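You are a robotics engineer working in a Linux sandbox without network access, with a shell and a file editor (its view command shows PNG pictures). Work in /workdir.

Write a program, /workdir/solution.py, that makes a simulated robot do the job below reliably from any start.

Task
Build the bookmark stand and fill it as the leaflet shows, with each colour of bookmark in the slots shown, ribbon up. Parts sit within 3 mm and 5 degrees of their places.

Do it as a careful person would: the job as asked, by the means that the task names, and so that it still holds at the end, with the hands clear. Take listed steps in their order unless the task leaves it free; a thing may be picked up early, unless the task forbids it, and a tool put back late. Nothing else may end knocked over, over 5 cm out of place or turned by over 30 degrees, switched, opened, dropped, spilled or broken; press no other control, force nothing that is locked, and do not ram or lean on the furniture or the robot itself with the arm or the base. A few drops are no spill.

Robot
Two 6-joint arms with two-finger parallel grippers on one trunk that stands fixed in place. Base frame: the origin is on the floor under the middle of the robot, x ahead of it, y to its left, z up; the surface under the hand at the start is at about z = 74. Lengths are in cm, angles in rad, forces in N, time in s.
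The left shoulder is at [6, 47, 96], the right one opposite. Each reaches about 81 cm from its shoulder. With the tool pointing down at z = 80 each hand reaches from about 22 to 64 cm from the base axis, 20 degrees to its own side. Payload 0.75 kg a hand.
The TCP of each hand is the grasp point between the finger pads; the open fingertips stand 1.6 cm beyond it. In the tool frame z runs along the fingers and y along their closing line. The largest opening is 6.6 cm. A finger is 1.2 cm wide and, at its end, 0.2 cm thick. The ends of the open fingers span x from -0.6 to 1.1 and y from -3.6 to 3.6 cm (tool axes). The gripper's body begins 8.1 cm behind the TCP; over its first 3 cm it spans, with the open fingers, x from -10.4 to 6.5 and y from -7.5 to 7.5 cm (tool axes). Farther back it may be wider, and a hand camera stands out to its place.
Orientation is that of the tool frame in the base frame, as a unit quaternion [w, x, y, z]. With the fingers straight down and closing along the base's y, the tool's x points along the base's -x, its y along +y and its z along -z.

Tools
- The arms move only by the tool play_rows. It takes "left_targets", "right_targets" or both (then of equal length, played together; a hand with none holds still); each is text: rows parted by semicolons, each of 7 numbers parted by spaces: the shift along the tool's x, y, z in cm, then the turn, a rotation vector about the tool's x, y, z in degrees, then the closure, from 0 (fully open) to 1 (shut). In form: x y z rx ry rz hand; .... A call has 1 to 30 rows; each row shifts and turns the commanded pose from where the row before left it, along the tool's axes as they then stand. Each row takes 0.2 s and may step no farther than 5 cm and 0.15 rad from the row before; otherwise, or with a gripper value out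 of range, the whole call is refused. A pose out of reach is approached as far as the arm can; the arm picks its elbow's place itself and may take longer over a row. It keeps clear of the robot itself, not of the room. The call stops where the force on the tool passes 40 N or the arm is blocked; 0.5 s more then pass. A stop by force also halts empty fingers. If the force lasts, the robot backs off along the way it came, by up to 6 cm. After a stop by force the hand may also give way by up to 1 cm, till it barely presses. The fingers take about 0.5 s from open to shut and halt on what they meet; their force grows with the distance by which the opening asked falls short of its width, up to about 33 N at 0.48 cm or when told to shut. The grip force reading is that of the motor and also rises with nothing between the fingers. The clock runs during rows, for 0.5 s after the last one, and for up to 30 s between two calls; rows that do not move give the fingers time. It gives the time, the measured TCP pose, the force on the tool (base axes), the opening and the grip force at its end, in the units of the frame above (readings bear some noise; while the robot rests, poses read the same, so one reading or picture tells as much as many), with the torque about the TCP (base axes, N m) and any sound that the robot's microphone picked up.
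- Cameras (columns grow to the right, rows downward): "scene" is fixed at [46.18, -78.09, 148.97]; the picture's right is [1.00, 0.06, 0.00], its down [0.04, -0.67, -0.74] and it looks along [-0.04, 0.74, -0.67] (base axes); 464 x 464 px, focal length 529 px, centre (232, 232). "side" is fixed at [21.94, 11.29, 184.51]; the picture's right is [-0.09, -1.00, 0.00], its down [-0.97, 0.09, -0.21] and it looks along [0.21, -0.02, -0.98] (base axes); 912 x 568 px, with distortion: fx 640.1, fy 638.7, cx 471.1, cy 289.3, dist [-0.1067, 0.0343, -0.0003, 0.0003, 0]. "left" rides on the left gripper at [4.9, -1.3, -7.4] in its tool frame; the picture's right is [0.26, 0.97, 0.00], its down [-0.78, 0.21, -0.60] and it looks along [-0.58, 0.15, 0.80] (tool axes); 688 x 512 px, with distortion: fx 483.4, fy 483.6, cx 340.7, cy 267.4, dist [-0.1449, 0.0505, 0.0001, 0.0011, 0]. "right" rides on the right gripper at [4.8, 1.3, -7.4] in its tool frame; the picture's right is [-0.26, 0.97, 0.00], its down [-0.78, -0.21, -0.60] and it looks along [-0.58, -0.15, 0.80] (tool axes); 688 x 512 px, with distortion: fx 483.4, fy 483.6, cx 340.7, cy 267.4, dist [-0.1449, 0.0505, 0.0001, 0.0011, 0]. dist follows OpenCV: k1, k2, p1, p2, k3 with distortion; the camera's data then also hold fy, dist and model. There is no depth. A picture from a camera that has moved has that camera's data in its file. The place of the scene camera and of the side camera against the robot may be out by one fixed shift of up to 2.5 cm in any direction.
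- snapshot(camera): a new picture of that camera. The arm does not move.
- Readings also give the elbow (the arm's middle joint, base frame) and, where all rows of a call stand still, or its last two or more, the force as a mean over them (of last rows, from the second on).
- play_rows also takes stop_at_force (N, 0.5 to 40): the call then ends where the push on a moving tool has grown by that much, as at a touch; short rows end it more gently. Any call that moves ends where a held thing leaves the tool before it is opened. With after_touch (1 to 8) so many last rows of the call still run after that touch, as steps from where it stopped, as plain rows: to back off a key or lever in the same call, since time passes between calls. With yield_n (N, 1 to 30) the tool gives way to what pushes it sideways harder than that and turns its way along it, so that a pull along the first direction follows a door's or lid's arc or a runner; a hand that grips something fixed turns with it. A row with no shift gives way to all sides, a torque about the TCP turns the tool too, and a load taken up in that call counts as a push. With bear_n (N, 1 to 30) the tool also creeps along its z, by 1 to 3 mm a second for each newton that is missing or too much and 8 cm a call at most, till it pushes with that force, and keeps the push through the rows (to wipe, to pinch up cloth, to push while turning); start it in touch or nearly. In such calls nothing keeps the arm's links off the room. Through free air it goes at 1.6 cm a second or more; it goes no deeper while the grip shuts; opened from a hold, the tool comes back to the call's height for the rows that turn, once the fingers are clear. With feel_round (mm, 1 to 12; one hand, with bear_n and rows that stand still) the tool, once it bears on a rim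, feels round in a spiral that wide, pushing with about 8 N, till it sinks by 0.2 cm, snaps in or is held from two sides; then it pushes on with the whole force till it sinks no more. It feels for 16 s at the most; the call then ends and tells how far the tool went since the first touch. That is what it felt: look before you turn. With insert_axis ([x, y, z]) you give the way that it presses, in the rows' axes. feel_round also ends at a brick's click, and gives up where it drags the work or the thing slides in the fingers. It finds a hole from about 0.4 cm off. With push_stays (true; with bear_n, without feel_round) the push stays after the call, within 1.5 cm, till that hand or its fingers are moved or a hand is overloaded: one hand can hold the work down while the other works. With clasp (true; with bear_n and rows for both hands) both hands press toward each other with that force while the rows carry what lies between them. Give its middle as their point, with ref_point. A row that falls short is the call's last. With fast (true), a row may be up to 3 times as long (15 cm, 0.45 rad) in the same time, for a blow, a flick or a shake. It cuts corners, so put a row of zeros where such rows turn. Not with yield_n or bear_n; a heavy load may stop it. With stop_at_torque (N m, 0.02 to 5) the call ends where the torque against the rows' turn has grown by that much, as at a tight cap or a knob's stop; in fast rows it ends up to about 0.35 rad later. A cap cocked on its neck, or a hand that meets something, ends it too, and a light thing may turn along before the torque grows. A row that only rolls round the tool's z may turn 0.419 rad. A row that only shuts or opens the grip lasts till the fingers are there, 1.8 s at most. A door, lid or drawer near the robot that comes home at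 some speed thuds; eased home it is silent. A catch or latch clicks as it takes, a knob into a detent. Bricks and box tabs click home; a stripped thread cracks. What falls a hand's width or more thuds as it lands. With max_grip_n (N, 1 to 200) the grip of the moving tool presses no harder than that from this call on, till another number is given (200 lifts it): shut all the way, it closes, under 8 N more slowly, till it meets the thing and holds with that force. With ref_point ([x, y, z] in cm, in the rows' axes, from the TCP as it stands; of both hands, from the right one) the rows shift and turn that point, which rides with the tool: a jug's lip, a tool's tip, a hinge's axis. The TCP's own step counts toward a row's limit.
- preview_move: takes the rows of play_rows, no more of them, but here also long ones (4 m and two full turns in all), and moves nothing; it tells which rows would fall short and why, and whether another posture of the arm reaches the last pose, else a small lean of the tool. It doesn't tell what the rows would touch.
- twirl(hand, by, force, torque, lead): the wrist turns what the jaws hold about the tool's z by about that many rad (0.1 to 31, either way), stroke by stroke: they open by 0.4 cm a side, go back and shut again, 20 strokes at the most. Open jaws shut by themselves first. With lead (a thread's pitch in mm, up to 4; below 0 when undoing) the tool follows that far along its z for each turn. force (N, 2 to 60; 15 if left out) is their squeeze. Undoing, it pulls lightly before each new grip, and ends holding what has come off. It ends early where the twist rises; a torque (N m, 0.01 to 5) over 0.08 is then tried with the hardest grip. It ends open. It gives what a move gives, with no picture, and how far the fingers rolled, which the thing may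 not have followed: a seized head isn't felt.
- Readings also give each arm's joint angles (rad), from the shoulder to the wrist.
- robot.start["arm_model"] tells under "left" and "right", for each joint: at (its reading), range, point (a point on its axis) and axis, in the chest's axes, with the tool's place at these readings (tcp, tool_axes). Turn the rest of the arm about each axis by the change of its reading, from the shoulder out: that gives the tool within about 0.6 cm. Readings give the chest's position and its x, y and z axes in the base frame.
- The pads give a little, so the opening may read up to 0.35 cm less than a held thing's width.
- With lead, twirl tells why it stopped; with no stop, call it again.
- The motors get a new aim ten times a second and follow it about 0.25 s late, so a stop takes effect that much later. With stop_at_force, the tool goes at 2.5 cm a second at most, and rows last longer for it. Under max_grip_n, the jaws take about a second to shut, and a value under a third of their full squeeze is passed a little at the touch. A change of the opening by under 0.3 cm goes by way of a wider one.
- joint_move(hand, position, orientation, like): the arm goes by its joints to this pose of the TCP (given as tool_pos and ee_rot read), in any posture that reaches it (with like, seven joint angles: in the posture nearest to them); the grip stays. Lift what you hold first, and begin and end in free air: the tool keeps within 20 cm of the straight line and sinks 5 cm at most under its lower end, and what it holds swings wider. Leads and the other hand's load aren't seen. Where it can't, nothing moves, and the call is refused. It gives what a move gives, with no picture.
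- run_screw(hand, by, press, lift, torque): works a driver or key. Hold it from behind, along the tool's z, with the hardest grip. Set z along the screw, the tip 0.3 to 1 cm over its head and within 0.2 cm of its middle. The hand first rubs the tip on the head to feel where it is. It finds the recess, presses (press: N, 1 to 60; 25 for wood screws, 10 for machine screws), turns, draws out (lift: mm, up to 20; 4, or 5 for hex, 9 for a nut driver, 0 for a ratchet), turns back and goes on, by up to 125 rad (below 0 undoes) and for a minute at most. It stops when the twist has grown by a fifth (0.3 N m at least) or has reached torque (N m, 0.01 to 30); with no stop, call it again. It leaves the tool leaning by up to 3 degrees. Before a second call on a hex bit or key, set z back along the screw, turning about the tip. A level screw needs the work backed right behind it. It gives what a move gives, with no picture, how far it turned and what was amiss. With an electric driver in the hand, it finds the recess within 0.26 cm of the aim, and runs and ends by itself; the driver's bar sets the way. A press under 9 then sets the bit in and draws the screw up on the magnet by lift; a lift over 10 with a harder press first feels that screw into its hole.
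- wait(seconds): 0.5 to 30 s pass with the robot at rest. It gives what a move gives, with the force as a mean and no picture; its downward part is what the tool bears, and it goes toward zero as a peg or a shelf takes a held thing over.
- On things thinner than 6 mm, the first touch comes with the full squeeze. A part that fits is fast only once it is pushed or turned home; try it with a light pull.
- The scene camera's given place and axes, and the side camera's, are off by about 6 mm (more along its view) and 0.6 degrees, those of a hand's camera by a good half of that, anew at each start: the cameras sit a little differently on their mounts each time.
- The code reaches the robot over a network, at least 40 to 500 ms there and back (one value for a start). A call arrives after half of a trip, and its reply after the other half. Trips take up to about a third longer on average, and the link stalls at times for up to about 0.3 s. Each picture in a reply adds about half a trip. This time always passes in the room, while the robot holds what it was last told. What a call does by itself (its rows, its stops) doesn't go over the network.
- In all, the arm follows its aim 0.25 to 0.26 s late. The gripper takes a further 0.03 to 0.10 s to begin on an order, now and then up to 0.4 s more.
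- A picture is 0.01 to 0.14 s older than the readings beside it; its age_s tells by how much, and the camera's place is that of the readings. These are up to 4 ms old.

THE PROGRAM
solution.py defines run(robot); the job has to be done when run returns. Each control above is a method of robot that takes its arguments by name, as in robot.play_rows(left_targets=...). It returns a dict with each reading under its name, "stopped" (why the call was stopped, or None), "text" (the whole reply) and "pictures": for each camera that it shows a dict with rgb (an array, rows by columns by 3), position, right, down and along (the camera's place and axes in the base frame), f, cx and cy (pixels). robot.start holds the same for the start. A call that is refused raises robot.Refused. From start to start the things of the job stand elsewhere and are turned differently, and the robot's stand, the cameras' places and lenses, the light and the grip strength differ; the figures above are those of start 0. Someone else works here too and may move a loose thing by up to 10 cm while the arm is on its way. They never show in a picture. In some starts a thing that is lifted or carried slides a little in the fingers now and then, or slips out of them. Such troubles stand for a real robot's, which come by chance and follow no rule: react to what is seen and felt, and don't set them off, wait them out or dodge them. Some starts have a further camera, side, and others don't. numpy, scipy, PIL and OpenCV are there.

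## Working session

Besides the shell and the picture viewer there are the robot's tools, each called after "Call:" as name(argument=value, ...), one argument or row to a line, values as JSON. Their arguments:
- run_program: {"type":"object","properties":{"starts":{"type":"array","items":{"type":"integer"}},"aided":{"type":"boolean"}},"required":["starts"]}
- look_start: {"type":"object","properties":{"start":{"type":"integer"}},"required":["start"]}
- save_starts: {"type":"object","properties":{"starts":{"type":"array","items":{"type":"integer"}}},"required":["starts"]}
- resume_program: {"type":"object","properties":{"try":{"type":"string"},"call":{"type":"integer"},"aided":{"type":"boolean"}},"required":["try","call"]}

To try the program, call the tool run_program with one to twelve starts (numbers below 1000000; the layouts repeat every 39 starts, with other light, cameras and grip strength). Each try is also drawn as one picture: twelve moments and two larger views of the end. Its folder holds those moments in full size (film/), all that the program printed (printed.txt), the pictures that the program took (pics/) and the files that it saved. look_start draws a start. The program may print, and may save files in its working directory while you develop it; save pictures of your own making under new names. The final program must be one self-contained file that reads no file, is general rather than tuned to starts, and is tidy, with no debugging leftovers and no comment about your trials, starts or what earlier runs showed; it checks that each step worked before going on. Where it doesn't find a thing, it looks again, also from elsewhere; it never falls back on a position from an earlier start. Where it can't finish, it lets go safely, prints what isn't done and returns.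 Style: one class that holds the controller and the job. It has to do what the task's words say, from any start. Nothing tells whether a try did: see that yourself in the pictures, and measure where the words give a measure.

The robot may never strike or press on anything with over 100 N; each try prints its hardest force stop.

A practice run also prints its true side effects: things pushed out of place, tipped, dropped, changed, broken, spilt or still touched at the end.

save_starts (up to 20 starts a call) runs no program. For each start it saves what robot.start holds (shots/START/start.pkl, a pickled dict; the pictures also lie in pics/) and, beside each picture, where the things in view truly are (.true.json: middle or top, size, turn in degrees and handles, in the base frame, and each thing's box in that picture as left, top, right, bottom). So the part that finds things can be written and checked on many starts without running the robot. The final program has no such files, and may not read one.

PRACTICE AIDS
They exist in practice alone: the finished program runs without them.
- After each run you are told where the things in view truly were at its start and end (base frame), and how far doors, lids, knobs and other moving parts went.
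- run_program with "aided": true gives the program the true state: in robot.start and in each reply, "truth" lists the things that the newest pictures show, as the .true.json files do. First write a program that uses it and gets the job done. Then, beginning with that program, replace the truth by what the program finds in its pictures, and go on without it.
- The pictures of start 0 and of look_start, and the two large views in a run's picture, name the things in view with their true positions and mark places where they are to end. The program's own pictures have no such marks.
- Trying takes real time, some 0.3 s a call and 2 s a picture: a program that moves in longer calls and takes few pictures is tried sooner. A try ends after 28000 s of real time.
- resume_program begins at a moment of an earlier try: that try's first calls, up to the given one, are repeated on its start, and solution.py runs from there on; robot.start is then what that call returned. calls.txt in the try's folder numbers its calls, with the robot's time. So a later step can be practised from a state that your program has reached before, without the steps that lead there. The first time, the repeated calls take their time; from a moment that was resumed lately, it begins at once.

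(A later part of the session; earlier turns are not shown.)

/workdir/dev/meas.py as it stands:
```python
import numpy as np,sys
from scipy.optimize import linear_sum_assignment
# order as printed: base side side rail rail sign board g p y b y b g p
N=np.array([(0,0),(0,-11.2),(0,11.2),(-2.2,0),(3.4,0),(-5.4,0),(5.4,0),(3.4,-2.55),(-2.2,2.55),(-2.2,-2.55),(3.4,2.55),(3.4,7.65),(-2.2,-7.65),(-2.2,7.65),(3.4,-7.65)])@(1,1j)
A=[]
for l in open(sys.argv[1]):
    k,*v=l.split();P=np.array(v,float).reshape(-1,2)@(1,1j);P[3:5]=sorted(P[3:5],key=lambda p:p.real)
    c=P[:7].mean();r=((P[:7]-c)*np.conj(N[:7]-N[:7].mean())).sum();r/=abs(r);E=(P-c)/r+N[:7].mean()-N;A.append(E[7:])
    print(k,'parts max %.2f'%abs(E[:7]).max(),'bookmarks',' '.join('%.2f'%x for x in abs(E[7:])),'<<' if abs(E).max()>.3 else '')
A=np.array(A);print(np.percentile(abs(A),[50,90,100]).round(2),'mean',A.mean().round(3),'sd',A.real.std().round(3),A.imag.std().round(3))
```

```bash
cd /workdir; n=$(grep -n "def tilt_of\|def lean_of" solution.py | head -1 | cut -d: -f1); sed -n "$((n-3)),\$p" solution.py
```

```text
            self.loosen(step.part, np.outer(drop, drop) / 3)
        self.confirm(OTHER[hand], step)

    def tilt_of(self, step):
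        """The turn about its lower edge by which a step's part is off its place."""
        return twist(untwist(inv(step.pose) @ self.relative(step.part, "base")) * (0, 0, 0, 1, 0, 0))

    def lean_of(self, step):
        """By how many degrees a step's part leans toward the back of the stand."""
        return np.degrees(np.arcsin(self.relative(step.part, "base")[1, 2]))

    def offset_of(self, step):
        """How far the middle of a step's part is from its place."""
        body = self.nodes[step.part].shape
        middle = (body.low.min(0) + body.high.max(0)) / 2
        return norm(apply(self.relative(step.part, "base"), middle) - apply(step.pose, middle))

    def straighten(self, step):
        """Sets a leaning bookmark upright.

        At full lean its foot is against the far wall of the slot. Flicked just past upright, it rests on that wall.
        A slight lean can be made full either way; mostly the way is taken that makes up for the slot's own offset.
        """
        node, lean, (x, y, z) = self.nodes[step.part], self.lean_of(step), step.pose[:3, 3]
        hand, yaw = ("left", 180) if x < 0 else ("right", 0)
        rail = min(RAILS, key=lambda rail: abs(self.relative(rail, "base")[1, 3] - y))

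        def slot():
            line = self.relative(rail, "base")
            return line[1, 3] + (x - line[0, 3]) * line[1, 0] / line[0, 0]

        def goal(aside, height=0.0):
            tips = frame((x, slot() + way * aside, z + 13.3 + height), facing(yaw, -15))
            return self.where("base") @ tips @ frame(-FINGERTIP)

        def expect_lean(degrees):
            node.pose = frame(node.pose[:3, 3], turn("x", self.lean_of(step) - degrees) @ node.pose[:3, :3])
            self.loosen(step.part, SWAY)

        way = np.sign(lean if abs(lean) > 2.5 else slot() - y + self.rng.normal(0.03, 0.04))
        self.grip(hand, 3.2)
        self.travel(hand, goal(0, 6))
        self.move(hand, goal(0, 2.5))
        self.settle(hand, goal(0, 2.5), FINGERTIP[None], 0.2)
        self.move(hand, goal(0), goal(0.8), speed=0.7)
        self.grip(hand, 1.5, max_grip_n=LIGHT_GRIP)
        if 0 < way * lean < FULL_LEAN - 0.5:
            self.move(hand, goal(1.7), goal(0.8), speed=0.7)
        expect_lean(way * FULL_LEAN)
        self.look(hand)
        if not self.known("base"):
            raise Trouble("the stand has moved")
        self.move(hand, goal(-0.3), speed=0.2, learn=False)
        self.settle(hand, goal(-0.3), FINGERTIP[None], 0.12)
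        self.grip(hand, 0.95)
        self.grip(hand, 3.2, max_grip_n=FULL_GRIP)
        self.move(hand, goal(0, 6), speed=2.0)
        expect_lean(0)

    def inspect(self):
        """Looks at the stand from both ends, and from more angles if a part seems amiss; notes what is in place."""
        points = apply(self.where("base"), [(0, -2.2, 19), (0, 3.4, 22), (0, -6, 6)])
        heading = yaw_of(self.where("base")) + 90
        verdicts = {step.part: [] for step in self.steps if step.kind != "side"}  # the sides are all but hidden
        for aside in (55, 35, 70):
            for hand, way in zip(HANDS, (-1, 1)):
                self.grip(hand, WIDEST)
                view = self.look_at(hand, points, 34, heading + way * aside, 40)
                for name in verdicts.keys() & (view.fits if view else ()):
                    if view.fits[name].amount > 30:
                        verdicts[name].append(self.sees(view, name, SETTLING))
            if not self.known("base"):
                raise Trouble("the stand has moved")
            for step in self.steps:
                step.done = any(verdicts.get(step.part) or [True]) and self.sits(step)
            if all(step.done for step in self.steps):
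                return

    def tidy_bookmarks(self):
        """Straightens the bookmarks that have tipped too far from their places, the back row first."""
        self.inspect()
        for limit in np.linspace(0.19, 0.27, 18):
            leaning = [step for step in self.steps[::-1] if step.done and step.part in BOOKMARKS
                       and self.offset_of(step) > limit and abs(self.lean_of(step)) > 0.6]
            if not leaning:
                break
            for step in leaning:
                self.straighten(step)
            self.inspect()

    # ------------------------------------------------------------ bringing the base within reach

    def slide_path(self, start, goal, ignore):
        """Poses along which the base can slide to a goal, and how clear of other things it stays."""
        outline = self.nodes["base"].shape.probes * (1, 1, 0) + (0, 0, 0.4)
        first = np.array([*start[:2, 3], yaw_of(start)])
        last = np.array([*goal[:2, 3], first[2] + wrap(yaw_of(goal) - first[2])])
        parts = np.linspace(0, 1, 21)[:, None]
        best = (-np.inf, None)
        for attempt in range(80):
            bow = (first + last) / 2 + self.rng.normal(size=3) * (10, 10, 40) * min(attempt / 20, 1)
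            spots = (1 - parts) ** 2 * first + 2 * parts * (1 - parts) * bow + parts ** 2 * last
            poses = frames(spots * (1, 1, 0) + (0, 0, TABLE), turn("z", spots[:, 2:]))
            points = outline @ poses[:, :3, :3].transpose(0, 2, 1) + poses[:, None, :3, 3]
            free = self.distances(points, [*self.family("base"), *ignore], table=False).clip(max=points[..., 0] - 19)
            spare = (free.min(1) - np.minimum(1.5, free[0].min() - 0.3 + 2 * parts[:, 0])).min()
            best = max(best, (spare, poses), key=lambda item: item[0])
            if spare >= 0:
                break
        return best

    def park(self, name, zone, roll=0):
        """Lays a rail aside, out of a zone given by points. Rolled far enough, it tips onto its next face."""
        body = self.nodes[name].shape
        probes = body.probes * (1, 1, 0) + (0, 0, 0.4)
        spots = [flat(x, y, TABLE, yaw) for x, y, yaw in product(range(22, 42, 2), range(24, 58, 4), range(0, 180, 30))]
        spots += [self.where("rack") @ frame((0, y, 0.8)) for y in (-4, -6.5, -9)]
        scores = []
        for spot in spots:
            points, ignore = apply(spot, probes), [name] if spot[2, 3] < TABLE + 0.4 else [name, "rack"]
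            free = min(self.distances(points, ignore, table=False).min(), cdist(points, zone).min() - 2)
            scores.append(min(free, 2.4 + free / 8) - 0.1 * max(norm(spot[:2, 3] - (42, 34)), 9))
        places = [spots[index] @ half @ tipped(body, roll)
                  for index in np.argsort(scores)[::-1][:20 if roll else 3] for half in (np.eye(4), HALF_TURN)]
        grasps = [grasp for grasp in grasps_of(name) if grasp.point[2] == 1 or not roll]
        grasp = self.choose_grasp("left", grasps, places, 4)
        self.pick_up("left", grasp)
        end = places[grasp.place] @ self.relative("left", name)
        self.travel("left", raised(end, 4))
        self.move("left", end, speed=0.8, learn=False)
        self.let_go("left", None, places[grasp.place][:3, 2])

    def right_rails(self):
        """Rolls a rail that has fallen over until its slots are on top."""
        for name in 4 * RAILS:
            roll = self.nodes[name].shape.roll
            if roll:
                self.park(name, apply(self.where("base"), self.nodes["base"].shape.probes), -52 * np.sign(roll))
                self.lose(name)
                if not self.survey():
                    raise Trouble(f"the {name} has rolled away")
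        if any(self.nodes[name].shape.roll for name in RAILS):
            raise Trouble("a rail does not come upright")

    def bring_base(self):
        """Slides the base, pinched by the wall outside a slot, to where both arms can work on it."""
        self.right_rails()
        start, best = self.where("base"), Record(cost=np.inf)
        for goal in (WORKPLACE, WORKPLACE @ HALF_TURN):
            spare, path = self.slide_path(start, goal, RAILS)
            for hand, grasp in product(HANDS, grasps_of("base")):
                cost = grasp.cost - 4 * min(spare, 0) + abs(wrap(yaw_of(goal) - yaw_of(start))) / 60
                if cost < best.cost:
                    poses = np.array([raised(start, 3), *path, raised(goal, 4)]) @ grasp.tool
                    cost += self.strain_of(hand, poses, grasp.opening, "base", *RAILS)
                if cost < best.cost:
                    best = Record(**{**vars(grasp), "cost": cost, "hand": hand, "path": path, "spare": spare})
        if best.cost == np.inf:
            raise Trouble("the base is out of reach")
        zone = np.vstack([apply(pose, self.nodes["base"].shape.probes) for pose in best.path])
        for name in RAILS:
            if cdist(apply(self.where(name), self.nodes[name].shape.probes), zone).min() < 2.5:
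                self.park(name, zone)
                self.look("left")
        hand = best.hand
        self.reach_for(hand, best)
        path = best.path @ self.relative(hand, "base")
        path[:, 2, 3] = self.where(hand)[2, 3]
        try:
            self.make_way(OTHER[hand], path[::4])
            self.glide(hand, np.array([self.where(hand), *path[2:]]), 1.3)
            self.move(hand, self.where(hand), learn=False)
        finally:
            self.let_go(hand, None)
            pose = self.where("base")
            self.add("base", None, flat(*pose[:2, 3], TABLE, wrap(yaw_of(pose) + 90, 180) - 90), 16 * NUDGE + FLATNESS)
        self.look_at(hand, pose[:3, 3], 32)
        if not self.base_in_place():
            raise Trouble("the base has not arrived")

    def base_in_place(self):
        offset = inv(WORKPLACE) @ self.where("base")
        return self.known("base") and norm(offset[:2, 3]) < 3 and abs(yaw_of(offset)) < 7

    def make_way(self, hand, poses):
        """Sends a hand home if it stands near any of these poses of the other."""
        other = OTHER[hand]
        if self.arm_gap(hand, *arm_balls(self.links[other], poses, self.load_balls(other))).min() < 4:
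            self.travel(hand, HOME[hand])

    # ------------------------------------------------------------ the job

    def put_down(self, hand):
        """Sets what a hand holds on a free spot of the table."""
        name = self.held(hand)
        points = apply(self.where(name), self.nodes[name].shape.points[::5])
        shifts = self.rng.uniform((-20, -30, 0), (20, 30, 0), (300, 3)) + (0, 0, TABLE + 0.1 - points[:, 2].min())
        poses, points = frames(shifts, np.eye(3)) @ self.where(hand), points + shifts[:, None]
        free = self.distances(points, table=False).min(1)
        barred = (self.reach(hand, poses) < 0.05) | (self.clearance(hand, raised(poses, 4), other=False) < 2)
        goal = poses[np.argmax(free - 99 * barred)]
        self.travel(hand, raised(goal, 4))
        self.move(hand, goal, speed=0.8, learn=False)
        self.let_go(hand, None)
        self.lose(name)

    def back_off(self, keep):
        """Lifts both hands clear and empties them, except of the parts to keep."""
        for hand in HANDS:
            if self.clearance(hand, self.where(hand)[None], other=False)[0] < 1:
                self.move(hand, raised(self.where(hand), 4), speed=1.0, learn=False)
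            if not self.held(hand):
                self.grip(hand, WIDEST)
            elif self.held(hand) not in keep:
                self.put_down(hand)

    def retire(self):
        self.back_off(keep=())
        for hand in HANDS:
            self.travel(hand, HOME[hand])

    def persist(self, action, *arguments):
        """Tries a piece of the job up to six times, first looking for what is missing; tells whether it worked.

        A part stays in the hand between tries. Only a rail can be laid down and taken anew, and at times it is.
        """
        for attempt in range(6):
            try:
                if attempt:
                    self.back_off(keep=[step.part for step in self.steps if step.kind != "rail" or attempt % 2])
                if action != self.retire and not self.survey():
                    return False
                action(*arguments)
                return True
            except (Trouble, self.robot.Refused, np.linalg.LinAlgError) as trouble:
                print(f"Trouble: {trouble}.")
        return False

    def work(self):
        for hand in HANDS:
            self.calibrate_camera(hand, self.snap(hand))
        if self.persist(self.sort_bookmarks) and self.persist(self.bring_base):
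            self.build()
        self.persist(self.retire)
        undone = [step.label for step in self.steps if not step.done]
        print(f"Not in place: {', '.join(undone)}." if undone else "The stand is built and filled.")

    def build(self):
        if all(step.done or self.persist(self.fit_part, step) for step in self.steps):
            self.persist(self.tidy_bookmarks)


def run(robot):
    BookmarkStand(robot).work()
```

Call:
run_program(
  starts=[185,186,187,188,189,190,191,192,193,194,195,196],
)

```text
start 185: the program ran to its end; ended at 1177 s after 697 calls; force stops 0; side effects: none; picture: runs/052_start185/film.png
truly, at the start (base frame, cm): bookmark stand base middle [44.6, -0.2, 74.7], turned 164.0 degrees; stepped side middle [63.9, 34.7, 80.1], turned -90.0 degrees; stepped side middle [63.9, 20.3, 80.1], turned -90.0 degrees; slotted rail middle [44.4, 33.8, 75.9], turned -81.0 degrees; slotted rail middle [50.7, 27.5, 75.9], turned -90.0 degrees; pink sign middle [55.3, 27.5, 76.8], turned -90.0 degrees; blue back board middle [59.5, 27.5, 77.6], turned -90.0 degrees; green bookmark middle [58.5, -37.5, 82.7], turned -88.0 degrees; pink bookmark middle [49.7, -43.5, 82.7], turned -88.0 degrees; yellow bookmark middle [48.9, -26.1, 82.7], turned -88.0 degrees; blue bookmark middle [58.0, -31.7, 82.7], turned -88.0 degrees; yellow bookmark middle [58.7, -43.3, 82.7], turned -88.0 degrees; blue bookmark middle [49.5, -37.7, 82.7], turned -88.0 degrees; green bookmark middle [49.3, -31.9, 82.7], turned -88.0 degrees; pink bookmark middle [58.2, -25.9, 82.7], turned -88.0 degrees; wood parts board middle [54.5, 27.5, 75.9], turned -90.0 degrees
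truly, at the end (base frame, cm): bookmark stand base middle [30.4, 4.7, 74.7], turned 94.0 degrees; stepped side middle [31.2, -6.5, 77.7], turned 4.0 degrees; stepped side middle [29.5, 15.9, 77.7], turned 4.0 degrees; slotted rail middle [33.8, 4.9, 80.5], turned 94.0 degrees; slotted rail middle [28.2, 4.5, 77.3], turned -86.0 degrees; pink sign middle [25.0, 4.3, 77.6], turned -86.0 degrees; blue back board middle [35.7, 5.1, 81.4], turned -86.0 degrees; green bookmark middle [34.0, 2.3, 87.8], turned -86.0 degrees; pink bookmark middle [28.0, 7.0, 84.6], turned -87.0 degrees; yellow bookmark middle [28.6, 2.1, 84.6], turned -86.0 degrees; blue bookmark middle [33.4, 7.5, 87.8], turned -86.0 degrees; yellow bookmark middle [33.0, 12.6, 87.8], turned -86.0 degrees; blue bookmark middle [28.7, -3.0, 84.6], turned -86.0 degrees; green bookmark middle [27.5, 12.2, 84.6], turned -86.0 degrees; pink bookmark middle [34.4, -2.7, 87.8], turned -86.0 degrees; bookmark holder middle [53.8, -34.7, 75.6], turned -88.0 degrees
The stand is built and filled.

start 186: the program ran to its end; ended at 272 s after 132 calls; force stops 0; side effects: none; picture: runs/052_start186/film.png
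truly, at the start (base frame, cm): bookmark stand base middle [50.7, 5.0, 74.7], turned -96.0 degrees; stepped side middle [58.9, 44.7, 80.1], turned -90.0 degrees; stepped side middle [58.9, 30.3, 80.1], turned -90.0 degrees; slotted rail middle [30.0, 30.3, 75.1], turned 74.0 degrees; slotted rail middle [41.3, 35.9, 75.9], turned 81.0 degrees; pink sign middle [50.3, 37.5, 76.8], turned -90.0 degrees; blue back board middle [54.5, 37.5, 77.6], turned -90.0 degrees; green bookmark middle [53.5, -26.8, 82.7], turned -84.0 degrees; pink bookmark middle [45.2, -33.5, 82.7], turned -84.0 degrees; yellow bookmark middle [43.0, -16.3, 82.7], turned -84.0 degrees; blue bookmark middle [52.6, -21.0, 82.7], turned -84.0 degrees; yellow bookmark middle [54.2, -32.5, 82.7], turned -84.0 degrees; blue bookmark middle [44.6, -27.8, 82.7], turned -84.0 degrees; green bookmark middle [43.9, -22.0, 82.7], turned -84.0 degrees; pink bookmark middle [52.3, -15.2, 82.7], turned -84.0 degrees; bookmark holder middle [48.6, -24.4, 75.6], turned -84.0 degrees
truly, at the end (base frame, cm): bookmark stand base middle [29.8, 3.8, 74.7], turned -88.0 degrees; stepped side middle [37.8, -2.7, 78.5], turned -10.0 degrees; stepped side middle [58.9, 30.3, 80.1], turned -90.0 degrees; slotted rail middle [30.0, 30.3, 75.1], turned 74.0 degrees; slotted rail middle [41.3, 35.9, 75.9], turned 81.0 degrees; pink sign middle [50.3, 37.5, 76.8], turned -90.0 degrees; blue back board middle [54.5, 37.5, 77.6], turned -90.0 degrees; green bookmark middle [53.5, -26.8, 82.7], turned -84.0 degrees; pink bookmark middle [45.2, -33.5, 82.7], turned -84.0 degrees; yellow bookmark middle [43.0, -16.3, 82.7], turned -84.0 degrees; blue bookmark middle [52.6, -21.0, 82.7], turned -84.0 degrees; yellow bookmark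 middle [54.2, -32.5, 82.7], turned -84.0 degrees; blue bookmark middle [44.6, -27.8, 82.7], turned -84.0 degrees; green bookmark middle [43.9, -22.0, 82.7], turned -84.0 degrees; pink bookmark middle [52.3, -15.2, 82.7], turned -84.0 degrees; wood parts board middle [49.5, 37.5, 75.9], turned -90.0 degrees
Trouble: the side 1 slipped out of the fingers.
Trouble: the right side does not sit in its place.
Cannot find: side 1.
Not in place: right side, left side, back board, back rail, front rail, sign, green bookmark of the front row, pink bookmark of the front row, yellow bookmark of the front row, blue bookmark of the front row, yellow bookmark of the back row, blue bookmark of the back row, green bookmark of the back row, pink bookmark of the back row.

start 187: the program ran to its end; ended at 973 s after 556 calls; force stops 0; side effects: none; picture: runs/052_start187/film.png
truly, at the start (base frame, cm): bookmark stand base middle [52.8, 1.6, 74.7], turned -98.0 degrees; stepped side middle [58.9, 39.7, 80.1], turned -90.0 degrees; stepped side middle [58.9, 25.3, 80.1], turned -90.0 degrees; slotted rail middle [31.9, 6.8, 75.1], turned 109.0 degrees; slotted rail middle [35.0, 36.8, 75.6], turned -62.0 degrees; pink sign middle [50.3, 32.5, 76.8], turned -90.0 degrees; blue back board middle [54.5, 32.5, 77.6], turned -90.0 degrees; green bookmark middle [53.2, -29.9, 82.7], turned -90.0 degrees; pink bookmark middle [44.2, -35.7, 82.7], turned -90.0 degrees; yellow bookmark middle [43.8, -18.3, 82.7], turned -90.0 degrees; blue bookmark middle [52.8, -24.1, 82.7], turned -90.0 degrees; yellow bookmark middle [53.2, -35.7, 82.7], turned -90.0 degrees; blue bookmark middle [44.2, -29.9, 82.7], turned -90.0 degrees; green bookmark middle [44.2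, -24.1, 82.7], turned -90.0 degrees; pink bookmark middle [53.2, -18.3, 82.7], turned -90.0 degrees; bookmark holder middle [48.5, -27.0, 75.6], turned -90.0 degrees
truly, at the end (base frame, cm): bookmark stand base middle [29.2, 4.1, 74.7], turned -88.0 degrees; stepped side middle [29.5, -7.0, 77.7], turned 2.0 degrees; stepped side middle [28.8, 15.3, 77.7], turned 2.0 degrees; slotted rail middle [32.6, 4.3, 80.5], turned 92.0 degrees; slotted rail middle [27.0, 4.1, 77.3], turned -88.0 degrees; pink sign middle [23.7, 3.9, 77.6], turned -88.0 degrees; blue back board middle [34.5, 4.3, 81.4], turned -88.0 degrees; green bookmark middle [32.8, 1.8, 87.8], turned 92.0 degrees; pink bookmark middle [27.1, 6.7, 84.6], turned 92.0 degrees; yellow bookmark middle [27.1, 1.5, 84.6], turned 91.0 degrees; blue bookmark middle [32.4, 6.9, 87.8], turned 92.0 degrees; yellow bookmark middle [32.4, 11.9, 87.8], turned 93.0 degrees; blue bookmark middle [27.3, -3.6, 84.6], turned 91.0 degrees; green bookmark middle [26.8, 11.8, 84.6], turned 91.0 degrees; pink bookmark middle [33.0, -3.4, 87.8], turned 92.0 degrees; bookmark holder middle [48.5, -27.0, 75.6], turned -90.0 degrees
The stand is built and filled.

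start 188: the program ran to its end; ended at 1491 s after 773 calls; force stops 0; side effects: none; picture: runs/052_start188/film.png
truly, at the start (base frame, cm): bookmark stand base middle [51.9, -6.4, 74.7], turned -162.0 degrees; stepped side middle [63.9, 34.7, 80.1], turned -90.0 degrees; stepped side middle [63.9, 20.3, 80.1], turned -90.0 degrees; slotted rail middle [45.3, 27.5, 75.9], turned -90.0 degrees; slotted rail middle [38.0, 29.6, 75.1], turned 77.0 degrees; pink sign middle [55.3, 27.5, 76.8], turned -90.0 degrees; blue back board middle [59.5, 27.5, 77.6], turned -90.0 degrees; green bookmark middle [58.4, -38.2, 82.7], turned -89.0 degrees; pink bookmark middle [49.5, -44.2, 82.7], turned -89.0 degrees; yellow bookmark middle [48.8, -26.8, 82.7], turned -89.0 degrees; blue bookmark middle [57.9, -32.4, 82.7], turned -89.0 degrees; yellow bookmark middle [58.5, -44.0, 82.7], turned -89.0 degrees; blue bookmark middle [49.4, -38.4, 82.7], turned -89.0 degrees; green bookmark middle [49.2, -32.6, 82.7], turned -89.0 degrees; pink bookmark middle [58.1, -26.6, 82.7], turned -89.0 degrees; bookmark holder middle [53.6, -35.4, 75.6], turned -89.0 degrees
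truly, at the end (base frame, cm): bookmark stand base middle [29.6, 3.8, 74.7], turned -92.0 degrees; stepped side middle [29.1, -7.4, 77.7], turned -2.0 degrees; stepped side middle [30.0, 15.0, 77.7], turned -2.0 degrees; slotted rail middle [27.4, 3.9, 77.3], turned 88.0 degrees; slotted rail middle [32.9, 3.6, 80.5], turned -92.0 degrees; pink sign middle [24.2, 4.0, 77.6], turned -93.0 degrees; blue back board middle [34.9, 3.6, 81.4], turned -92.0 degrees; green bookmark middle [32.8, 1.1, 87.8], turned 88.0 degrees; pink bookmark middle [27.3, 6.5, 84.6], turned 88.0 degrees; yellow bookmark middle [27.4, 1.4, 84.6], turned 88.0 degrees; blue bookmark middle [33.2, 6.1, 87.8], turned 88.0 degrees; yellow bookmark middle [33.3, 11.3, 87.8], turned 88.0 degrees; blue bookmark middle [27.0, -3.7, 84.6], turned 87.0 degrees; green bookmark middle [27.5, 11.5, 84.6], turned 88.0 degrees; pink bookmark middle [32.8, -4.1, 87.8], turned 88.0 degrees; bookmark holder middle [53.6, -35.4, 75.6], turned -89.0 degrees
Trouble: the base has moved.
Trouble: the rail 1 slipped out of the fingers.
The stand is built and filled.

start 189: the program ran to its end; ended at 892 s after 522 calls; force stops 0; side effects: none; picture: runs/052_start189/film.png
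truly, at the start (base frame, cm): bookmark stand base middle [54.4, -3.2, 74.7], turned -84.0 degrees; stepped side middle [63.9, 34.7, 80.1], turned -90.0 degrees; stepped side middle [63.9, 20.3, 80.1], turned -90.0 degrees; slotted rail middle [36.8, 33.7, 75.5], turned -55.0 degrees; slotted rail middle [34.1, -2.0, 75.1], turned 85.0 degrees; pink sign middle [55.3, 27.5, 76.8], turned -90.0 degrees; blue back board middle [59.5, 27.5, 77.6], turned -90.0 degrees; green bookmark middle [59.6, -34.6, 82.7], turned -81.0 degrees; pink bookmark middle [51.6, -41.7, 82.7], turned -81.0 degrees; yellow bookmark middle [48.6, -24.6, 82.7], turned -81.0 degrees; blue bookmark middle [58.4, -28.9, 82.7], turned -81.0 degrees; yellow bookmark middle [60.5, -40.3, 82.7], turned -81.0 degrees; blue bookmark middle [50.7, -36.0, 82.7], turned -81.0 degrees; green bookmark middle [49.8, -30.3, 82.7], turned -81.0 degrees; pink bookmark middle [57.8, -23.1, 82.7], turned -81.0 degrees; wood parts board middle [54.5, 27.5, 75.9], turned -90.0 degrees
truly, at the end (base frame, cm): bookmark stand base middle [28.8, 3.7, 74.7], turned -91.0 degrees; stepped side middle [28.7, -7.5, 77.7], turned -1.0 degrees; stepped side middle [28.9, 14.9, 77.7], turned -1.0 degrees; slotted rail middle [32.2, 3.6, 80.5], turned -91.0 degrees; slotted rail middle [26.6, 3.8, 77.3], turned 89.0 degrees; pink sign middle [23.4, 3.7, 77.6], turned -91.0 degrees; blue back board middle [34.2, 3.6, 81.4], turned -91.0 degrees; green bookmark middle [32.2, 1.2, 87.8], turned -90.0 degrees; pink bookmark middle [26.4, 6.3, 84.6], turned -91.0 degrees; yellow bookmark middle [26.6, 1.3, 84.6], turned -91.0 degrees; blue bookmark middle [32.0, 6.2, 87.8], turned -91.0 degrees; yellow bookmark middle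 [32.2, 11.2, 87.8], turned -91.0 degrees; blue bookmark middle [26.3, -3.9, 84.6], turned -91.0 degrees; green bookmark middle [26.6, 11.4, 84.6], turned -90.0 degrees; pink bookmark middle [32.0, -4.1, 87.8], turned -91.0 degrees; bookmark holder middle [54.5, -32.4, 75.6], turned -81.0 degrees
The stand is built and filled.

start 190: the program ran to its end; ended at 1163 s after 678 calls; force stops 0; side effects: none; picture: runs/052_start190/film.png
truly, at the start (base frame, cm): bookmark stand base middle [41.6, -7.4, 74.7], turned 105.0 degrees; stepped side middle [58.9, 29.7, 80.1], turned -90.0 degrees; stepped side middle [58.9, 15.3, 80.1], turned -90.0 degrees; slotted rail middle [36.9, 22.6, 75.7], turned -113.0 degrees; slotted rail middle [45.7, 22.5, 75.9], turned -90.0 degrees; pink sign middle [50.3, 22.5, 76.8], turned -90.0 degrees; blue back board middle [54.5, 22.5, 77.6], turned -90.0 degrees; green bookmark middle [53.2, -39.9, 82.7], turned -90.0 degrees; pink bookmark middle [44.2, -45.7, 82.7], turned -90.0 degrees; yellow bookmark middle [43.9, -28.3, 82.7], turned -90.0 degrees; blue bookmark middle [52.9, -34.1, 82.7], turned -90.0 degrees; yellow bookmark middle [53.2, -45.7, 82.7], turned -90.0 degrees; blue bookmark middle [44.2, -39.9, 82.7], turned -90.0 degrees; green bookmark middle [44.2, -34.1, 82.7], turned -90.0 degrees; pink bookmark middle [53.2, -28.3, 82.7], turned -90.0 degrees; wood parts board middle [49.5, 22.5, 75.9], turned -90.0 degrees
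truly, at the end (base frame, cm): bookmark stand base middle [28.7, 3.6, 74.7], turned 89.0 degrees; stepped side middle [28.6, -7.5, 77.7], turned -1.0 degrees; stepped side middle [28.9, 14.9, 77.7], turned -1.0 degrees; slotted rail middle [32.1, 3.6, 80.5], turned 89.0 degrees; slotted rail middle [26.6, 3.7, 77.3], turned -91.0 degrees; pink sign middle [23.3, 3.7, 77.6], turned -91.0 degrees; blue back board middle [34.1, 3.5, 81.4], turned -91.0 degrees; green bookmark middle [31.9, 1.2, 87.8], turned -91.0 degrees; pink bookmark middle [26.6, 6.3, 84.6], turned -92.0 degrees; yellow bookmark middle [26.4, 1.1, 84.6], turned -91.0 degrees; blue bookmark middle [32.3, 6.2, 87.8], turned -91.0 degrees; yellow bookmark middle [32.2, 11.3, 87.8], turned -90.0 degrees; blue bookmark middle [26.3, -4.0, 84.6], turned -91.0 degrees; green bookmark middle [26.5, 11.3, 84.6], turned -91.0 degrees; pink bookmark middle [32.2, -4.0, 87.8], turned -91.0 degrees; bookmark holder middle [48.5, -37.0, 75.6], turned -90.0 degrees
The stand is built and filled.

start 191: the program ran to its end; ended at 1093 s after 546 calls; force stops 0; side effects: none; picture: runs/052_start191/film.png
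truly, at the start (base frame, cm): bookmark stand base middle [29.4, -12.4, 74.7], turned 83.0 degrees; stepped side middle [58.9, 39.7, 80.1], turned -90.0 degrees; stepped side middle [58.9, 25.3, 80.1], turned -90.0 degrees; slotted rail middle [40.3, 32.5, 75.9], turned -90.0 degrees; slotted rail middle [45.2, 34.6, 75.9], turned -85.0 degrees; pink sign middle [50.3, 32.5, 76.8], turned -90.0 degrees; blue back board middle [54.5, 32.5, 77.6], turned -90.0 degrees; green bookmark middle [53.2, -29.9, 82.7], turned -90.0 degrees; pink bookmark middle [44.2, -35.7, 82.7], turned -90.0 degrees; yellow bookmark middle [43.9, -18.3, 82.7], turned -90.0 degrees; blue bookmark middle [52.9, -24.1, 82.7], turned -90.0 degrees; yellow bookmark middle [53.2, -35.7, 82.7], turned -90.0 degrees; blue bookmark middle [44.2, -29.9, 82.7], turned -90.0 degrees; green bookmark middle [44.2, -24.1, 82.7], turned -90.0 degrees; pink bookmark middle [53.2, -18.3, 82.7], turned -90.0 degrees; wood parts board middle [49.5, 32.5, 75.9], turned -90.0 degrees
truly, at the end (base frame, cm): bookmark stand base middle [28.4, 4.0, 74.7], turned 90.0 degrees; stepped side middle [28.4, -7.1, 77.7], turned 0.0 degrees; stepped side middle [28.6, 15.3, 77.7], turned 0.0 degrees; slotted rail middle [31.9, 4.1, 80.5], turned 90.0 degrees; slotted rail middle [26.3, 4.1, 77.3], turned -90.0 degrees; pink sign middle [23.1, 4.0, 77.6], turned -90.0 degrees; blue back board middle [33.9, 4.0, 81.4], turned -90.0 degrees; green bookmark middle [32.1, 1.5, 87.8], turned 90.0 degrees; pink bookmark middle [26.2, 6.6, 84.6], turned 90.0 degrees; yellow bookmark middle [26.3, 1.5, 84.6], turned 90.0 degrees; blue bookmark middle [31.9, 6.7, 87.8], turned 90.0 degrees; yellow bookmark middle [31.8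, 11.8, 87.8], turned 90.0 degrees; blue bookmark middle [26.2, -3.5, 84.6], turned 90.0 degrees; green bookmark middle [26.4, 11.7, 84.6], turned 89.0 degrees; pink bookmark middle [32.1, -3.5, 87.8], turned 90.0 degrees; bookmark holder middle [48.4, -27.0, 75.6], turned -90.0 degrees
The stand is built and filled.

start 192: the program ran to its end; ended at 978 s after 542 calls; force stops 0; side effects: none; picture: runs/052_start192/film.png
truly, at the start (base frame, cm): bookmark stand base middle [51.6, -2.8, 74.7], turned 57.0 degrees; stepped side middle [63.9, 34.7, 80.1], turned -90.0 degrees; stepped side middle [63.9, 20.3, 80.1], turned -90.0 degrees; slotted rail middle [40.6, 31.1, 75.1], turned -94.0 degrees; slotted rail middle [50.7, 27.5, 75.9], turned -90.0 degrees; pink sign middle [55.3, 27.5, 76.8], turned -90.0 degrees; blue back board middle [59.5, 27.5, 77.6], turned -90.0 degrees; green bookmark middle [58.2, -34.9, 82.7], turned -90.0 degrees; pink bookmark middle [49.2, -40.7, 82.7], turned -90.0 degrees; yellow bookmark middle [48.8, -23.3, 82.7], turned -90.0 degrees; blue bookmark middle [57.8, -29.1, 82.7], turned -90.0 degrees; yellow bookmark middle [58.2, -40.7, 82.7], turned -90.0 degrees; blue bookmark middle [49.2, -34.9, 82.7], turned -90.0 degrees; green bookmark middle [49.2, -29.1, 82.7], turned -90.0 degrees; pink bookmark middle [58.2, -23.3, 82.7], turned -90.0 degrees; bookmark holder middle [53.5, -32.0, 75.6], turned -90.0 degrees
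truly, at the end (base frame, cm): bookmark stand base middle [30.2, 3.7, 74.7], turned 88.0 degrees; stepped side middle [29.8, -7.5, 77.7], turned -2.0 degrees; stepped side middle [30.6, 14.9, 77.7], turned -2.0 degrees; slotted rail middle [33.6, 3.6, 80.5], turned 88.0 degrees; slotted rail middle [28.0, 3.8, 77.3], turned -92.0 degrees; pink sign middle [24.8, 3.9, 77.6], turned -92.0 degrees; blue back board middle [35.5, 3.5, 81.4], turned -92.0 degrees; green bookmark middle [33.5, 1.1, 87.8], turned -92.0 degrees; pink bookmark middle [28.0, 6.4, 84.6], turned -92.0 degrees; yellow bookmark middle [28.1, 1.3, 84.6], turned -92.0 degrees; blue bookmark middle [33.8, 6.2, 87.8], turned -92.0 degrees; yellow bookmark middle [33.9, 11.2, 87.8], turned -92.0 degrees; blue bookmark middle [27.8, -3.9, 84.6], turned -93.0 degrees; green bookmark middle [28.5, 11.4, 84.6], turned -92.0 degrees; pink bookmark middle [33.3, -4.1, 87.8], turned -92.0 degrees; bookmark holder middle [53.5, -32.0, 75.6], turned -90.0 degrees
The stand is built and filled.

start 193: the program ran to its end; ended at 1155 s after 570 calls; force stops 0; side effects: none; picture: runs/052_start193/film.png
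truly, at the start (base frame, cm): bookmark stand base middle [52.0, -0.9, 74.7], turned 29.0 degrees; stepped side middle [63.9, 34.7, 80.1], turned -90.0 degrees; stepped side middle [63.9, 20.3, 80.1], turned -90.0 degrees; slotted rail middle [34.3, 27.6, 75.1], turned 121.0 degrees; slotted rail middle [50.7, 27.5, 75.9], turned -90.0 degrees; pink sign middle [55.3, 27.5, 76.8], turned -90.0 degrees; blue back board middle [59.5, 27.5, 77.6], turned -90.0 degrees; green bookmark middle [58.4, -36.3, 82.7], turned -86.0 degrees; pink bookmark middle [49.9, -42.8, 82.7], turned -86.0 degrees; yellow bookmark middle [48.3, -25.5, 82.7], turned -86.0 degrees; blue bookmark middle [57.7, -30.6, 82.7], turned -86.0 degrees; yellow bookmark middle [58.9, -42.1, 82.7], turned -86.0 degrees; blue bookmark middle [49.5, -37.0, 82.7], turned -86.0 degrees; green bookmark middle [49.0, -31.2, 82.7], turned -86.0 degrees; pink bookmark middle [57.6, -24.8, 82.7], turned -86.0 degrees; wood parts board middle [54.5, 27.5, 75.9], turned -90.0 degrees
truly, at the end (base frame, cm): bookmark stand base middle [30.0, 3.9, 74.7], turned 88.0 degrees; stepped side middle [29.5, -7.3, 77.7], turned -2.0 degrees; stepped side middle [30.4, 15.1, 77.7], turned -2.0 degrees; slotted rail middle [27.7, 4.0, 77.3], turned -92.0 degrees; slotted rail middle [33.4, 3.8, 80.5], turned 88.0 degrees; pink sign middle [24.6, 4.1, 77.6], turned -92.0 degrees; blue back board middle [35.3, 3.8, 81.4], turned -92.0 degrees; green bookmark middle [33.1, 1.2, 87.8], turned -92.0 degrees; pink bookmark middle [27.8, 6.6, 84.6], turned -93.0 degrees; yellow bookmark middle [27.6, 1.4, 84.6], turned -93.0 degrees; blue bookmark middle [33.6, 6.4, 87.8], turned -92.0 degrees; yellow bookmark middle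 [33.5, 11.4, 87.8], turned -92.0 degrees; blue bookmark middle [27.4, -3.6, 84.6], turned -93.0 degrees; green bookmark middle [27.9, 11.7, 84.6], turned -92.0 degrees; pink bookmark middle [33.2, -3.8, 87.8], turned -92.0 degrees; bookmark holder middle [53.6, -33.8, 75.6], turned -86.0 degrees
The stand is built and filled.

start 194: the program ran to its end; ended at 1271 s after 658 calls; force stops 0; side effects: none; picture: runs/052_start194/film.png
truly, at the start (base frame, cm): bookmark stand base middle [43.4, -3.1, 74.7], turned -147.0 degrees; stepped side middle [58.9, 34.7, 80.1], turned -90.0 degrees; stepped side middle [58.9, 20.3, 80.1], turned -90.0 degrees; slotted rail middle [37.1, 28.2, 75.1], turned -91.0 degrees; slotted rail middle [45.7, 27.5, 75.9], turned -90.0 degrees; pink sign middle [50.3, 27.5, 76.8], turned -90.0 degrees; blue back board middle [54.5, 27.5, 77.6], turned -90.0 degrees; green bookmark middle [53.2, -34.9, 82.7], turned -90.0 degrees; pink bookmark middle [44.2, -40.7, 82.7], turned -90.0 degrees; yellow bookmark middle [43.8, -23.3, 82.7], turned -90.0 degrees; blue bookmark middle [52.8, -29.1, 82.7], turned -90.0 degrees; yellow bookmark middle [53.2, -40.7, 82.7], turned -90.0 degrees; blue bookmark middle [44.2, -34.9, 82.7], turned -90.0 degrees; green bookmark middle [44.2, -29.1, 82.7], turned -90.0 degrees; pink bookmark middle [53.2, -23.3, 82.7], turned -90.0 degrees; bookmark holder middle [48.5, -32.0, 75.6], turned -90.0 degrees
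truly, at the end (base frame, cm): bookmark stand base middle [29.0, 3.9, 74.7], turned -92.0 degrees; stepped side middle [28.6, -7.2, 77.7], turned -2.0 degrees; stepped side middle [29.4, 15.2, 77.7], turned -2.0 degrees; slotted rail middle [32.4, 3.9, 80.5], turned 88.0 degrees; slotted rail middle [26.8, 4.0, 77.3], turned 88.0 degrees; pink sign middle [23.6, 4.1, 77.6], turned -92.0 degrees; blue back board middle [34.4, 3.8, 81.4], turned -92.0 degrees; green bookmark middle [32.1, 1.4, 87.8], turned -92.0 degrees; pink bookmark middle [26.7, 6.6, 84.6], turned -92.0 degrees; yellow bookmark middle [26.7, 1.4, 84.6], turned -93.0 degrees; blue bookmark middle [32.3, 6.5, 87.8], turned -92.0 degrees; yellow bookmark middle [32.6, 11.5, 87.8], turned -91.0 degrees; blue bookmark middle [26.5, -3.7, 84.6], turned -93.0 degrees; green bookmark middle [26.9, 11.6, 84.6], turned -92.0 degrees; pink bookmark middle [31.9, -3.7, 87.8], turned -92.0 degrees; bookmark holder middle [48.5, -32.0, 75.6], turned -90.0 degrees
The stand is built and filled.

start 195: the program ran to its end; ended at 1315 s after 631 calls; force stops 0; side effects: none; picture: runs/052_start195/film.png
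truly, at the start (base frame, cm): bookmark stand base middle [49.9, -6.3, 74.7], turned -161.0 degrees; stepped side middle [63.9, 34.7, 80.1], turned -90.0 degrees; stepped side middle [63.9, 20.3, 80.1], turned -90.0 degrees; slotted rail middle [38.8, 29.9, 75.6], turned 130.0 degrees; slotted rail middle [50.7, 27.5, 75.9], turned -90.0 degrees; pink sign middle [55.3, 27.5, 76.8], turned -90.0 degrees; blue back board middle [59.5, 27.5, 77.6], turned -90.0 degrees; green bookmark middle [58.1, -37.0, 82.7], turned -91.0 degrees; pink bookmark middle [49.0, -42.7, 82.7], turned -91.0 degrees; yellow bookmark middle [48.9, -25.3, 82.7], turned -91.0 degrees; blue bookmark middle [57.8, -31.2, 82.7], turned -91.0 degrees; yellow bookmark middle [58.0, -42.8, 82.7], turned -91.0 degrees; blue bookmark middle [49.1, -36.9, 82.7], turned -91.0 degrees; green bookmark middle [49.1, -31.1, 82.7], turned -91.0 degrees; pink bookmark middle [58.2, -25.4, 82.7], turned -91.0 degrees; bookmark holder middle [53.4, -34.1, 75.6], turned -91.0 degrees
truly, at the end (base frame, cm): bookmark stand base middle [29.8, 3.7, 74.7], turned -92.0 degrees; stepped side middle [29.5, -7.5, 77.7], turned -2.0 degrees; stepped side middle [30.1, 14.9, 77.7], turned -2.0 degrees; slotted rail middle [33.2, 3.6, 80.5], turned -92.0 degrees; slotted rail middle [27.6, 3.8, 77.3], turned 88.0 degrees; pink sign middle [24.4, 3.9, 77.6], turned -92.0 degrees; blue back board middle [35.2, 3.6, 81.4], turned -92.0 degrees; green bookmark middle [32.9, 1.0, 87.8], turned 88.0 degrees; pink bookmark middle [27.5, 6.4, 84.6], turned 88.0 degrees; yellow bookmark middle [27.5, 1.2, 84.6], turned 87.0 degrees; blue bookmark middle [33.1, 6.1, 87.8], turned 88.0 degrees; yellow bookmark middle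 [33.2, 11.3, 87.8], turned 88.0 degrees; blue bookmark middle [27.4, -3.9, 84.6], turned 87.0 degrees; green bookmark middle [27.7, 11.5, 84.6], turned 88.0 degrees; pink bookmark middle [33.1, -4.0, 87.8], turned 88.0 degrees; bookmark holder middle [53.4, -34.1, 75.6], turned -90.0 degrees
Trouble: the base has moved.
The stand is built and filled.

start 196: the program ran to its end; ended at 1368 s after 675 calls; force stops 0; side effects: none; picture: runs/052_start196/film.png
truly, at the start (base frame, cm): bookmark stand base middle [40.7, -7.3, 74.7], turned 9.0 degrees; stepped side middle [63.9, 34.7, 80.1], turned -90.0 degrees; stepped side middle [63.9, 20.3, 80.1], turned -90.0 degrees; slotted rail middle [35.3, 33.0, 75.1], turned -67.0 degrees; slotted rail middle [50.7, 27.5, 75.9], turned -90.0 degrees; pink sign middle [55.3, 27.5, 76.8], turned -90.0 degrees; blue back board middle [59.5, 27.5, 77.6], turned -90.0 degrees; green bookmark middle [57.7, -37.4, 82.7], turned -93.0 degrees; pink bookmark middle [48.4, -42.7, 82.7], turned -93.0 degrees; yellow bookmark middle [48.9, -25.3, 82.7], turned -93.0 degrees; blue bookmark middle [57.7, -31.6, 82.7], turned -93.0 degrees; yellow bookmark middle [57.4, -43.2, 82.7], turned -93.0 degrees; blue bookmark middle [48.7, -36.9, 82.7], turned -93.0 degrees; green bookmark middle [49.0, -31.1, 82.7], turned -93.0 degrees; pink bookmark middle [58.2, -25.8, 82.7], turned -93.0 degrees; wood parts board middle [54.5, 27.5, 75.9], turned -90.0 degrees
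truly, at the end (base frame, cm): bookmark stand base middle [29.7, 3.5, 74.7], turned 90.0 degrees; stepped side middle [29.7, -7.7, 77.7], turned 0.0 degrees; stepped side middle [29.8, 14.7, 77.7], turned 0.0 degrees; slotted rail middle [27.6, 3.5, 77.3], turned 90.0 degrees; slotted rail middle [33.2, 3.5, 80.5], turned -90.0 degrees; pink sign middle [24.3, 3.5, 77.6], turned -90.0 degrees; blue back board middle [35.1, 3.5, 81.4], turned -90.0 degrees; green bookmark middle [32.9, 0.9, 87.8], turned -90.0 degrees; pink bookmark middle [27.6, 6.0, 84.6], turned -91.0 degrees; yellow bookmark middle [27.7, 0.9, 84.6], turned 90.0 degrees; blue bookmark middle [33.0, 6.0, 87.8], turned -90.0 degrees; yellow bookmark middle [33.2, 11.1, 87.8], turned -90.0 degrees; blue bookmark middle [27.4, -4.0, 84.6], turned -90.0 degrees; green bookmark middle [27.4, 11.3, 84.6], turned -90.0 degrees; pink bookmark middle [33.3, -4.0, 87.8], turned -90.0 degrees; bookmark holder middle [53.2, -34.3, 75.6], turned -93.0 degrees
Trouble: the base has not arrived.
The stand is built and filled.
```

```bash
cd /workdir/dev
cat > end052.txt <<'E'
185 30.4 4.7 31.2 -6.5 29.5 15.9 33.8 4.9 28.2 4.5 25.0 4.3 35.7 5.1 34.0 2.3 28.0 7.0 28.6 2.1 33.4 7.5 33.0 12.6 28.7 -3.0 27.5 12.2 34.4 -2.7
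187 29.2 4.1 29.5 -7.0 28.8 15.3 32.6 4.3 27.0 4.1 23.7 3.9 34.5 4.3 32.8 1.8 27.1 6.7 27.1 1.5 32.4 6.9 32.4 11.9 27.3 -3.6 26.8 11.8 33.0 -3.4
188 29.6 3.8 29.1 -7.4 30.0 15.0 27.4 3.9 32.9 3.6 24.2 4.0 34.9 3.6 32.8 1.1 27.3 6.5 27.4 1.4 33.2 6.1 33.3 11.3 27.0 -3.7 27.5 11.5 32.8 -4.1
189 28.8 3.7 28.7 -7.5 28.9 14.9 32.2 3.6 26.6 3.8 23.4 3.7 34.2 3.6 32.2 1.2 26.4 6.3 26.6 1.3 32.0 6.2 32.2 11.2 26.3 -3.9 26.6 11.4 32.0 -4.1
190 28.7 3.6 28.6 -7.5 28.9 14.9 32.1 3.6 26.6 3.7 23.3 3.7 34.1 3.5 31.9 1.2 26.6 6.3 26.4 1.1 32.3 6.2 32.2 11.3 26.3 -4.0 26.5 11.3 32.2 -4.0
191 28.4 4.0 28.4 -7.1 28.6 15.3 31.9 4.1 26.3 4.1 23.1 4.0 33.9 4.0 32.1 1.5 26.2 6.6 26.3 1.5 31.9 6.7 31.8 11.8 26.2 -3.5 26.4 11.7 32.1 -3.5
192 30.2 3.7 29.8 -7.5 30.6 14.9 33.6 3.6 28.0 3.8 24.8 3.9 35.5 3.5 33.5 1.1 28.0 6.4 28.1 1.3 33.8 6.2 33.9 11.2 27.8 -3.9 28.5 11.4 33.3 -4.1
193 30.0 3.9 29.5 -7.3 30.4 15.1 27.7 4.0 33.4 3.8 24.6 4.1 35.3 3.8 33.1 1.2 27.8 6.6 27.6 1.4 33.6 6.4 33.5 11.4 27.4 -3.6 27.9 11.7 33.2 -3.8
194 29.0 3.9 28.6 -7.2 29.4 15.2 32.4 3.9 26.8 4.0 23.6 4.1 34.4 3.8 32.1 1.4 26.7 6.6 26.7 1.4 32.3 6.5 32.6 11.5 26.5 -3.7 26.9 11.6 31.9 -3.7
195 29.8 3.7 29.5 -7.5 30.1 14.9 33.2 3.6 27.6 3.8 24.4 3.9 35.2 3.6 32.9 1.0 27.5 6.4 27.5 1.2 33.1 6.1 33.2 11.3 27.4 -3.9 27.7 11.5 33.1 -4.0
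196 29.7 3.5 29.7 -7.7 29.8 14.7 27.6 3.5 33.2 3.5 24.3 3.5 35.1 3.5 32.9 0.9 27.6 6.0 27.7 0.9 33.0 6.0 33.2 11.1 27.4 -4.0 27.4 11.3 33.3 -4.0
E
python3 meas.py end052.txt; ls ../runs/052_start186 ../runs/052_start186/pics | head -100; cut -c1-200 ../runs/052_start186/calls.txt | sed -n 20,135p
```

```text
185 parts max 0.06 bookmarks 0.11 0.07 0.26 0.17 0.19 0.12 0.11 0.06 
187 parts max 0.09 bookmarks 0.19 0.24 0.06 0.13 0.10 0.09 0.13 0.19 
188 parts max 0.08 bookmarks 0.05 0.18 0.16 0.18 0.04 0.08 0.17 0.19 
189 parts max 0.09 bookmarks 0.10 0.23 0.14 0.23 0.13 0.23 0.09 0.16 
190 parts max 0.07 bookmarks 0.25 0.08 0.10 0.15 0.07 0.12 0.14 0.19 
191 parts max 0.10 bookmarks 0.23 0.11 0.04 0.11 0.18 0.08 0.07 0.29 
192 parts max 0.08 bookmarks 0.06 0.10 0.21 0.14 0.05 0.10 0.24 0.04 
193 parts max 0.10 bookmarks 0.16 0.07 0.08 0.16 0.15 0.08 0.16 0.14 
194 parts max 0.06 bookmarks 0.24 0.19 0.09 0.21 0.05 0.10 0.18 0.26 
195 parts max 0.03 bookmarks 0.24 0.19 0.04 0.18 0.21 0.03 0.13 0.11 
196 parts max 0.06 bookmarks 0.24 0.08 0.18 0.16 0.05 0.18 0.22 0.24 
[0.14 0.24 0.29] mean (-0.022+0.019j) sd 0.137 0.069
../runs/052_start186:
calls.txt
film
film.png
pics
printed.txt
solution.py

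../runs/052_start186/pics:
000_left.json
000_left.png
000_right.json
000_right.png
000_scene.json
000_scene.png
000_side.json
000_side.png
001_left.json
001_left.png
002_right.json
002_right.png
005_left.json
005_left.png
009_right.json
009_right.png
012_left.json
012_left.png
015_left.json
015_left.png
017_right.json
017_right.png
020_left.json
020_left.png
022_left.json
022_left.png
041_left.json
041_left.png
044_left.json
044_left.png
056_right.json
056_right.png
059_right.json
059_right.png
061_right.json
061_right.png
066_right.json
066_right.png
071_right.json
071_right.png
075_left.json
075_left.png
077_right.json
077_right.png
080_left.json
080_left.png
082_right.json
082_right.png
085_left.json
085_left.png
087_left.json
087_left.png
090_right.json
090_right.png
092_left.json
092_left.png
095_left.json
095_left.png
097_right.json
097_right.png
100_right.json
100_right.png
102_left.json
102_left.png
105_left.json
105_left.png
107_right.json
107_right.png
109_left.json
109_left.png
112_right.json
112_right.png
114_left.json
114_left.png
116_right.json
116_right.png
119_left.json
119_left.png
121_right.json
121_right.png
123_left.json
123_left.png
127_right.json
127_right.png
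129_left.json
129_left.png
132_left.json
132_left.png
134_right.json
134_right.png
136_left.json
20 34.3 s play_rows
21 35.3 s play_rows
22 36.3 s play_rows
23 37.3 s play_rows
24 38.5 s play_rows
25 39.5 s play_rows
26 40.7 s play_rows
27 46.9 s play_rows
28 47.9 s play_rows
29 49.0 s play_rows
30 50.9 s play_rows
31 52.0 s play_rows
32 56.5 s play_rows
33 56.6 s snapshot
34 62.0 s play_rows
35 62.1 s snapshot
36 63.7 s play_rows
37 66.3 s play_rows
38 67.5 s play_rows
39 69.4 s play_rows
40 70.6 s play_rows
41 76.9 s play_rows
42 79.3 s play_rows
43 80.5 s play_rows
44 81.7 s play_rows
45 81.7 s snapshot
46 87.4 s play_rows
47 87.5 s snapshot
48 91.3 s play_rows
49 91.4 s snapshot
50 98.2 s play_rows
51 103.6 s play_rows
52 103.7 s snapshot
53 106.6 s play_rows
54 107.8 s play_rows
55 110.8 s play_rows
56 110.9 s snapshot
57 116.9 s play_rows
58 117.7 s joint_move
59 117.8 s snapshot
60 120.5 s play_rows
61 120.6 s snapshot
62 125.5 s play_rows
63 125.6 s snapshot
64 130.0 s play_rows
65 130.1 s snapshot
66 133.4 s play_rows
67 133.5 s snapshot
68 137.5 s play_rows
69 137.5 s snapshot
70 141.5 s play_rows
71 141.5 s snapshot
72 145.4 s play_rows
73 145.5 s snapshot
74 149.8 s play_rows
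75 149.9 s snapshot
76 153.2 s play_rows
77 153.3 s snapshot
78 158.1 s play_rows
79 158.1 s snapshot
80 161.8 s play_rows
81 161.8 s snapshot
82 166.5 s play_rows
83 166.6 s snapshot
84 170.0 s play_rows
85 170.1 s snapshot
86 174.5 s play_rows
87 174.5 s snapshot
88 178.3 s play_rows
89 178.4 s snapshot
90 183.2 s play_rows
91 183.2 s snapshot
92 186.9 s play_rows
93 187.0 s snapshot
94 192.2 s play_rows
95 192.3 s snapshot
96 195.4 s play_rows
97 195.5 s snapshot
98 199.6 s play_rows
99 199.7 s snapshot
100 204.9 s play_rows
101 207.7 s play_rows
102 207.8 s snapshot
103 212.3 s play_rows
104 212.4 s snapshot
105 217.3 s play_rows
106 217.3 s snapshot
107 221.1 s play_rows
108 221.1 s snapshot
109 224.8 s play_rows
110 224.9 s snapshot
111 229.6 s play_rows
112 229.7 s snapshot
113 233.0 s play_rows
114 233.1 s snapshot
115 237.9 s play_rows
116 238.0 s snapshot
117 241.4 s play_rows
118 241.5 s snapshot
119 246.0 s play_rows
120 246.1 s snapshot
121 249.5 s play_rows
122 249.5 s snapshot
123 254.0 s play_rows
124 254.1 s snapshot
125 257.7 s play_rows
126 257.8 s snapshot
127 262.6 s play_rows
128 262.6 s snapshot
129 264.3 s play_rows
130 265.5 s play_rows
131 267.9 s play_rows
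132 271.5 s play_rows
```

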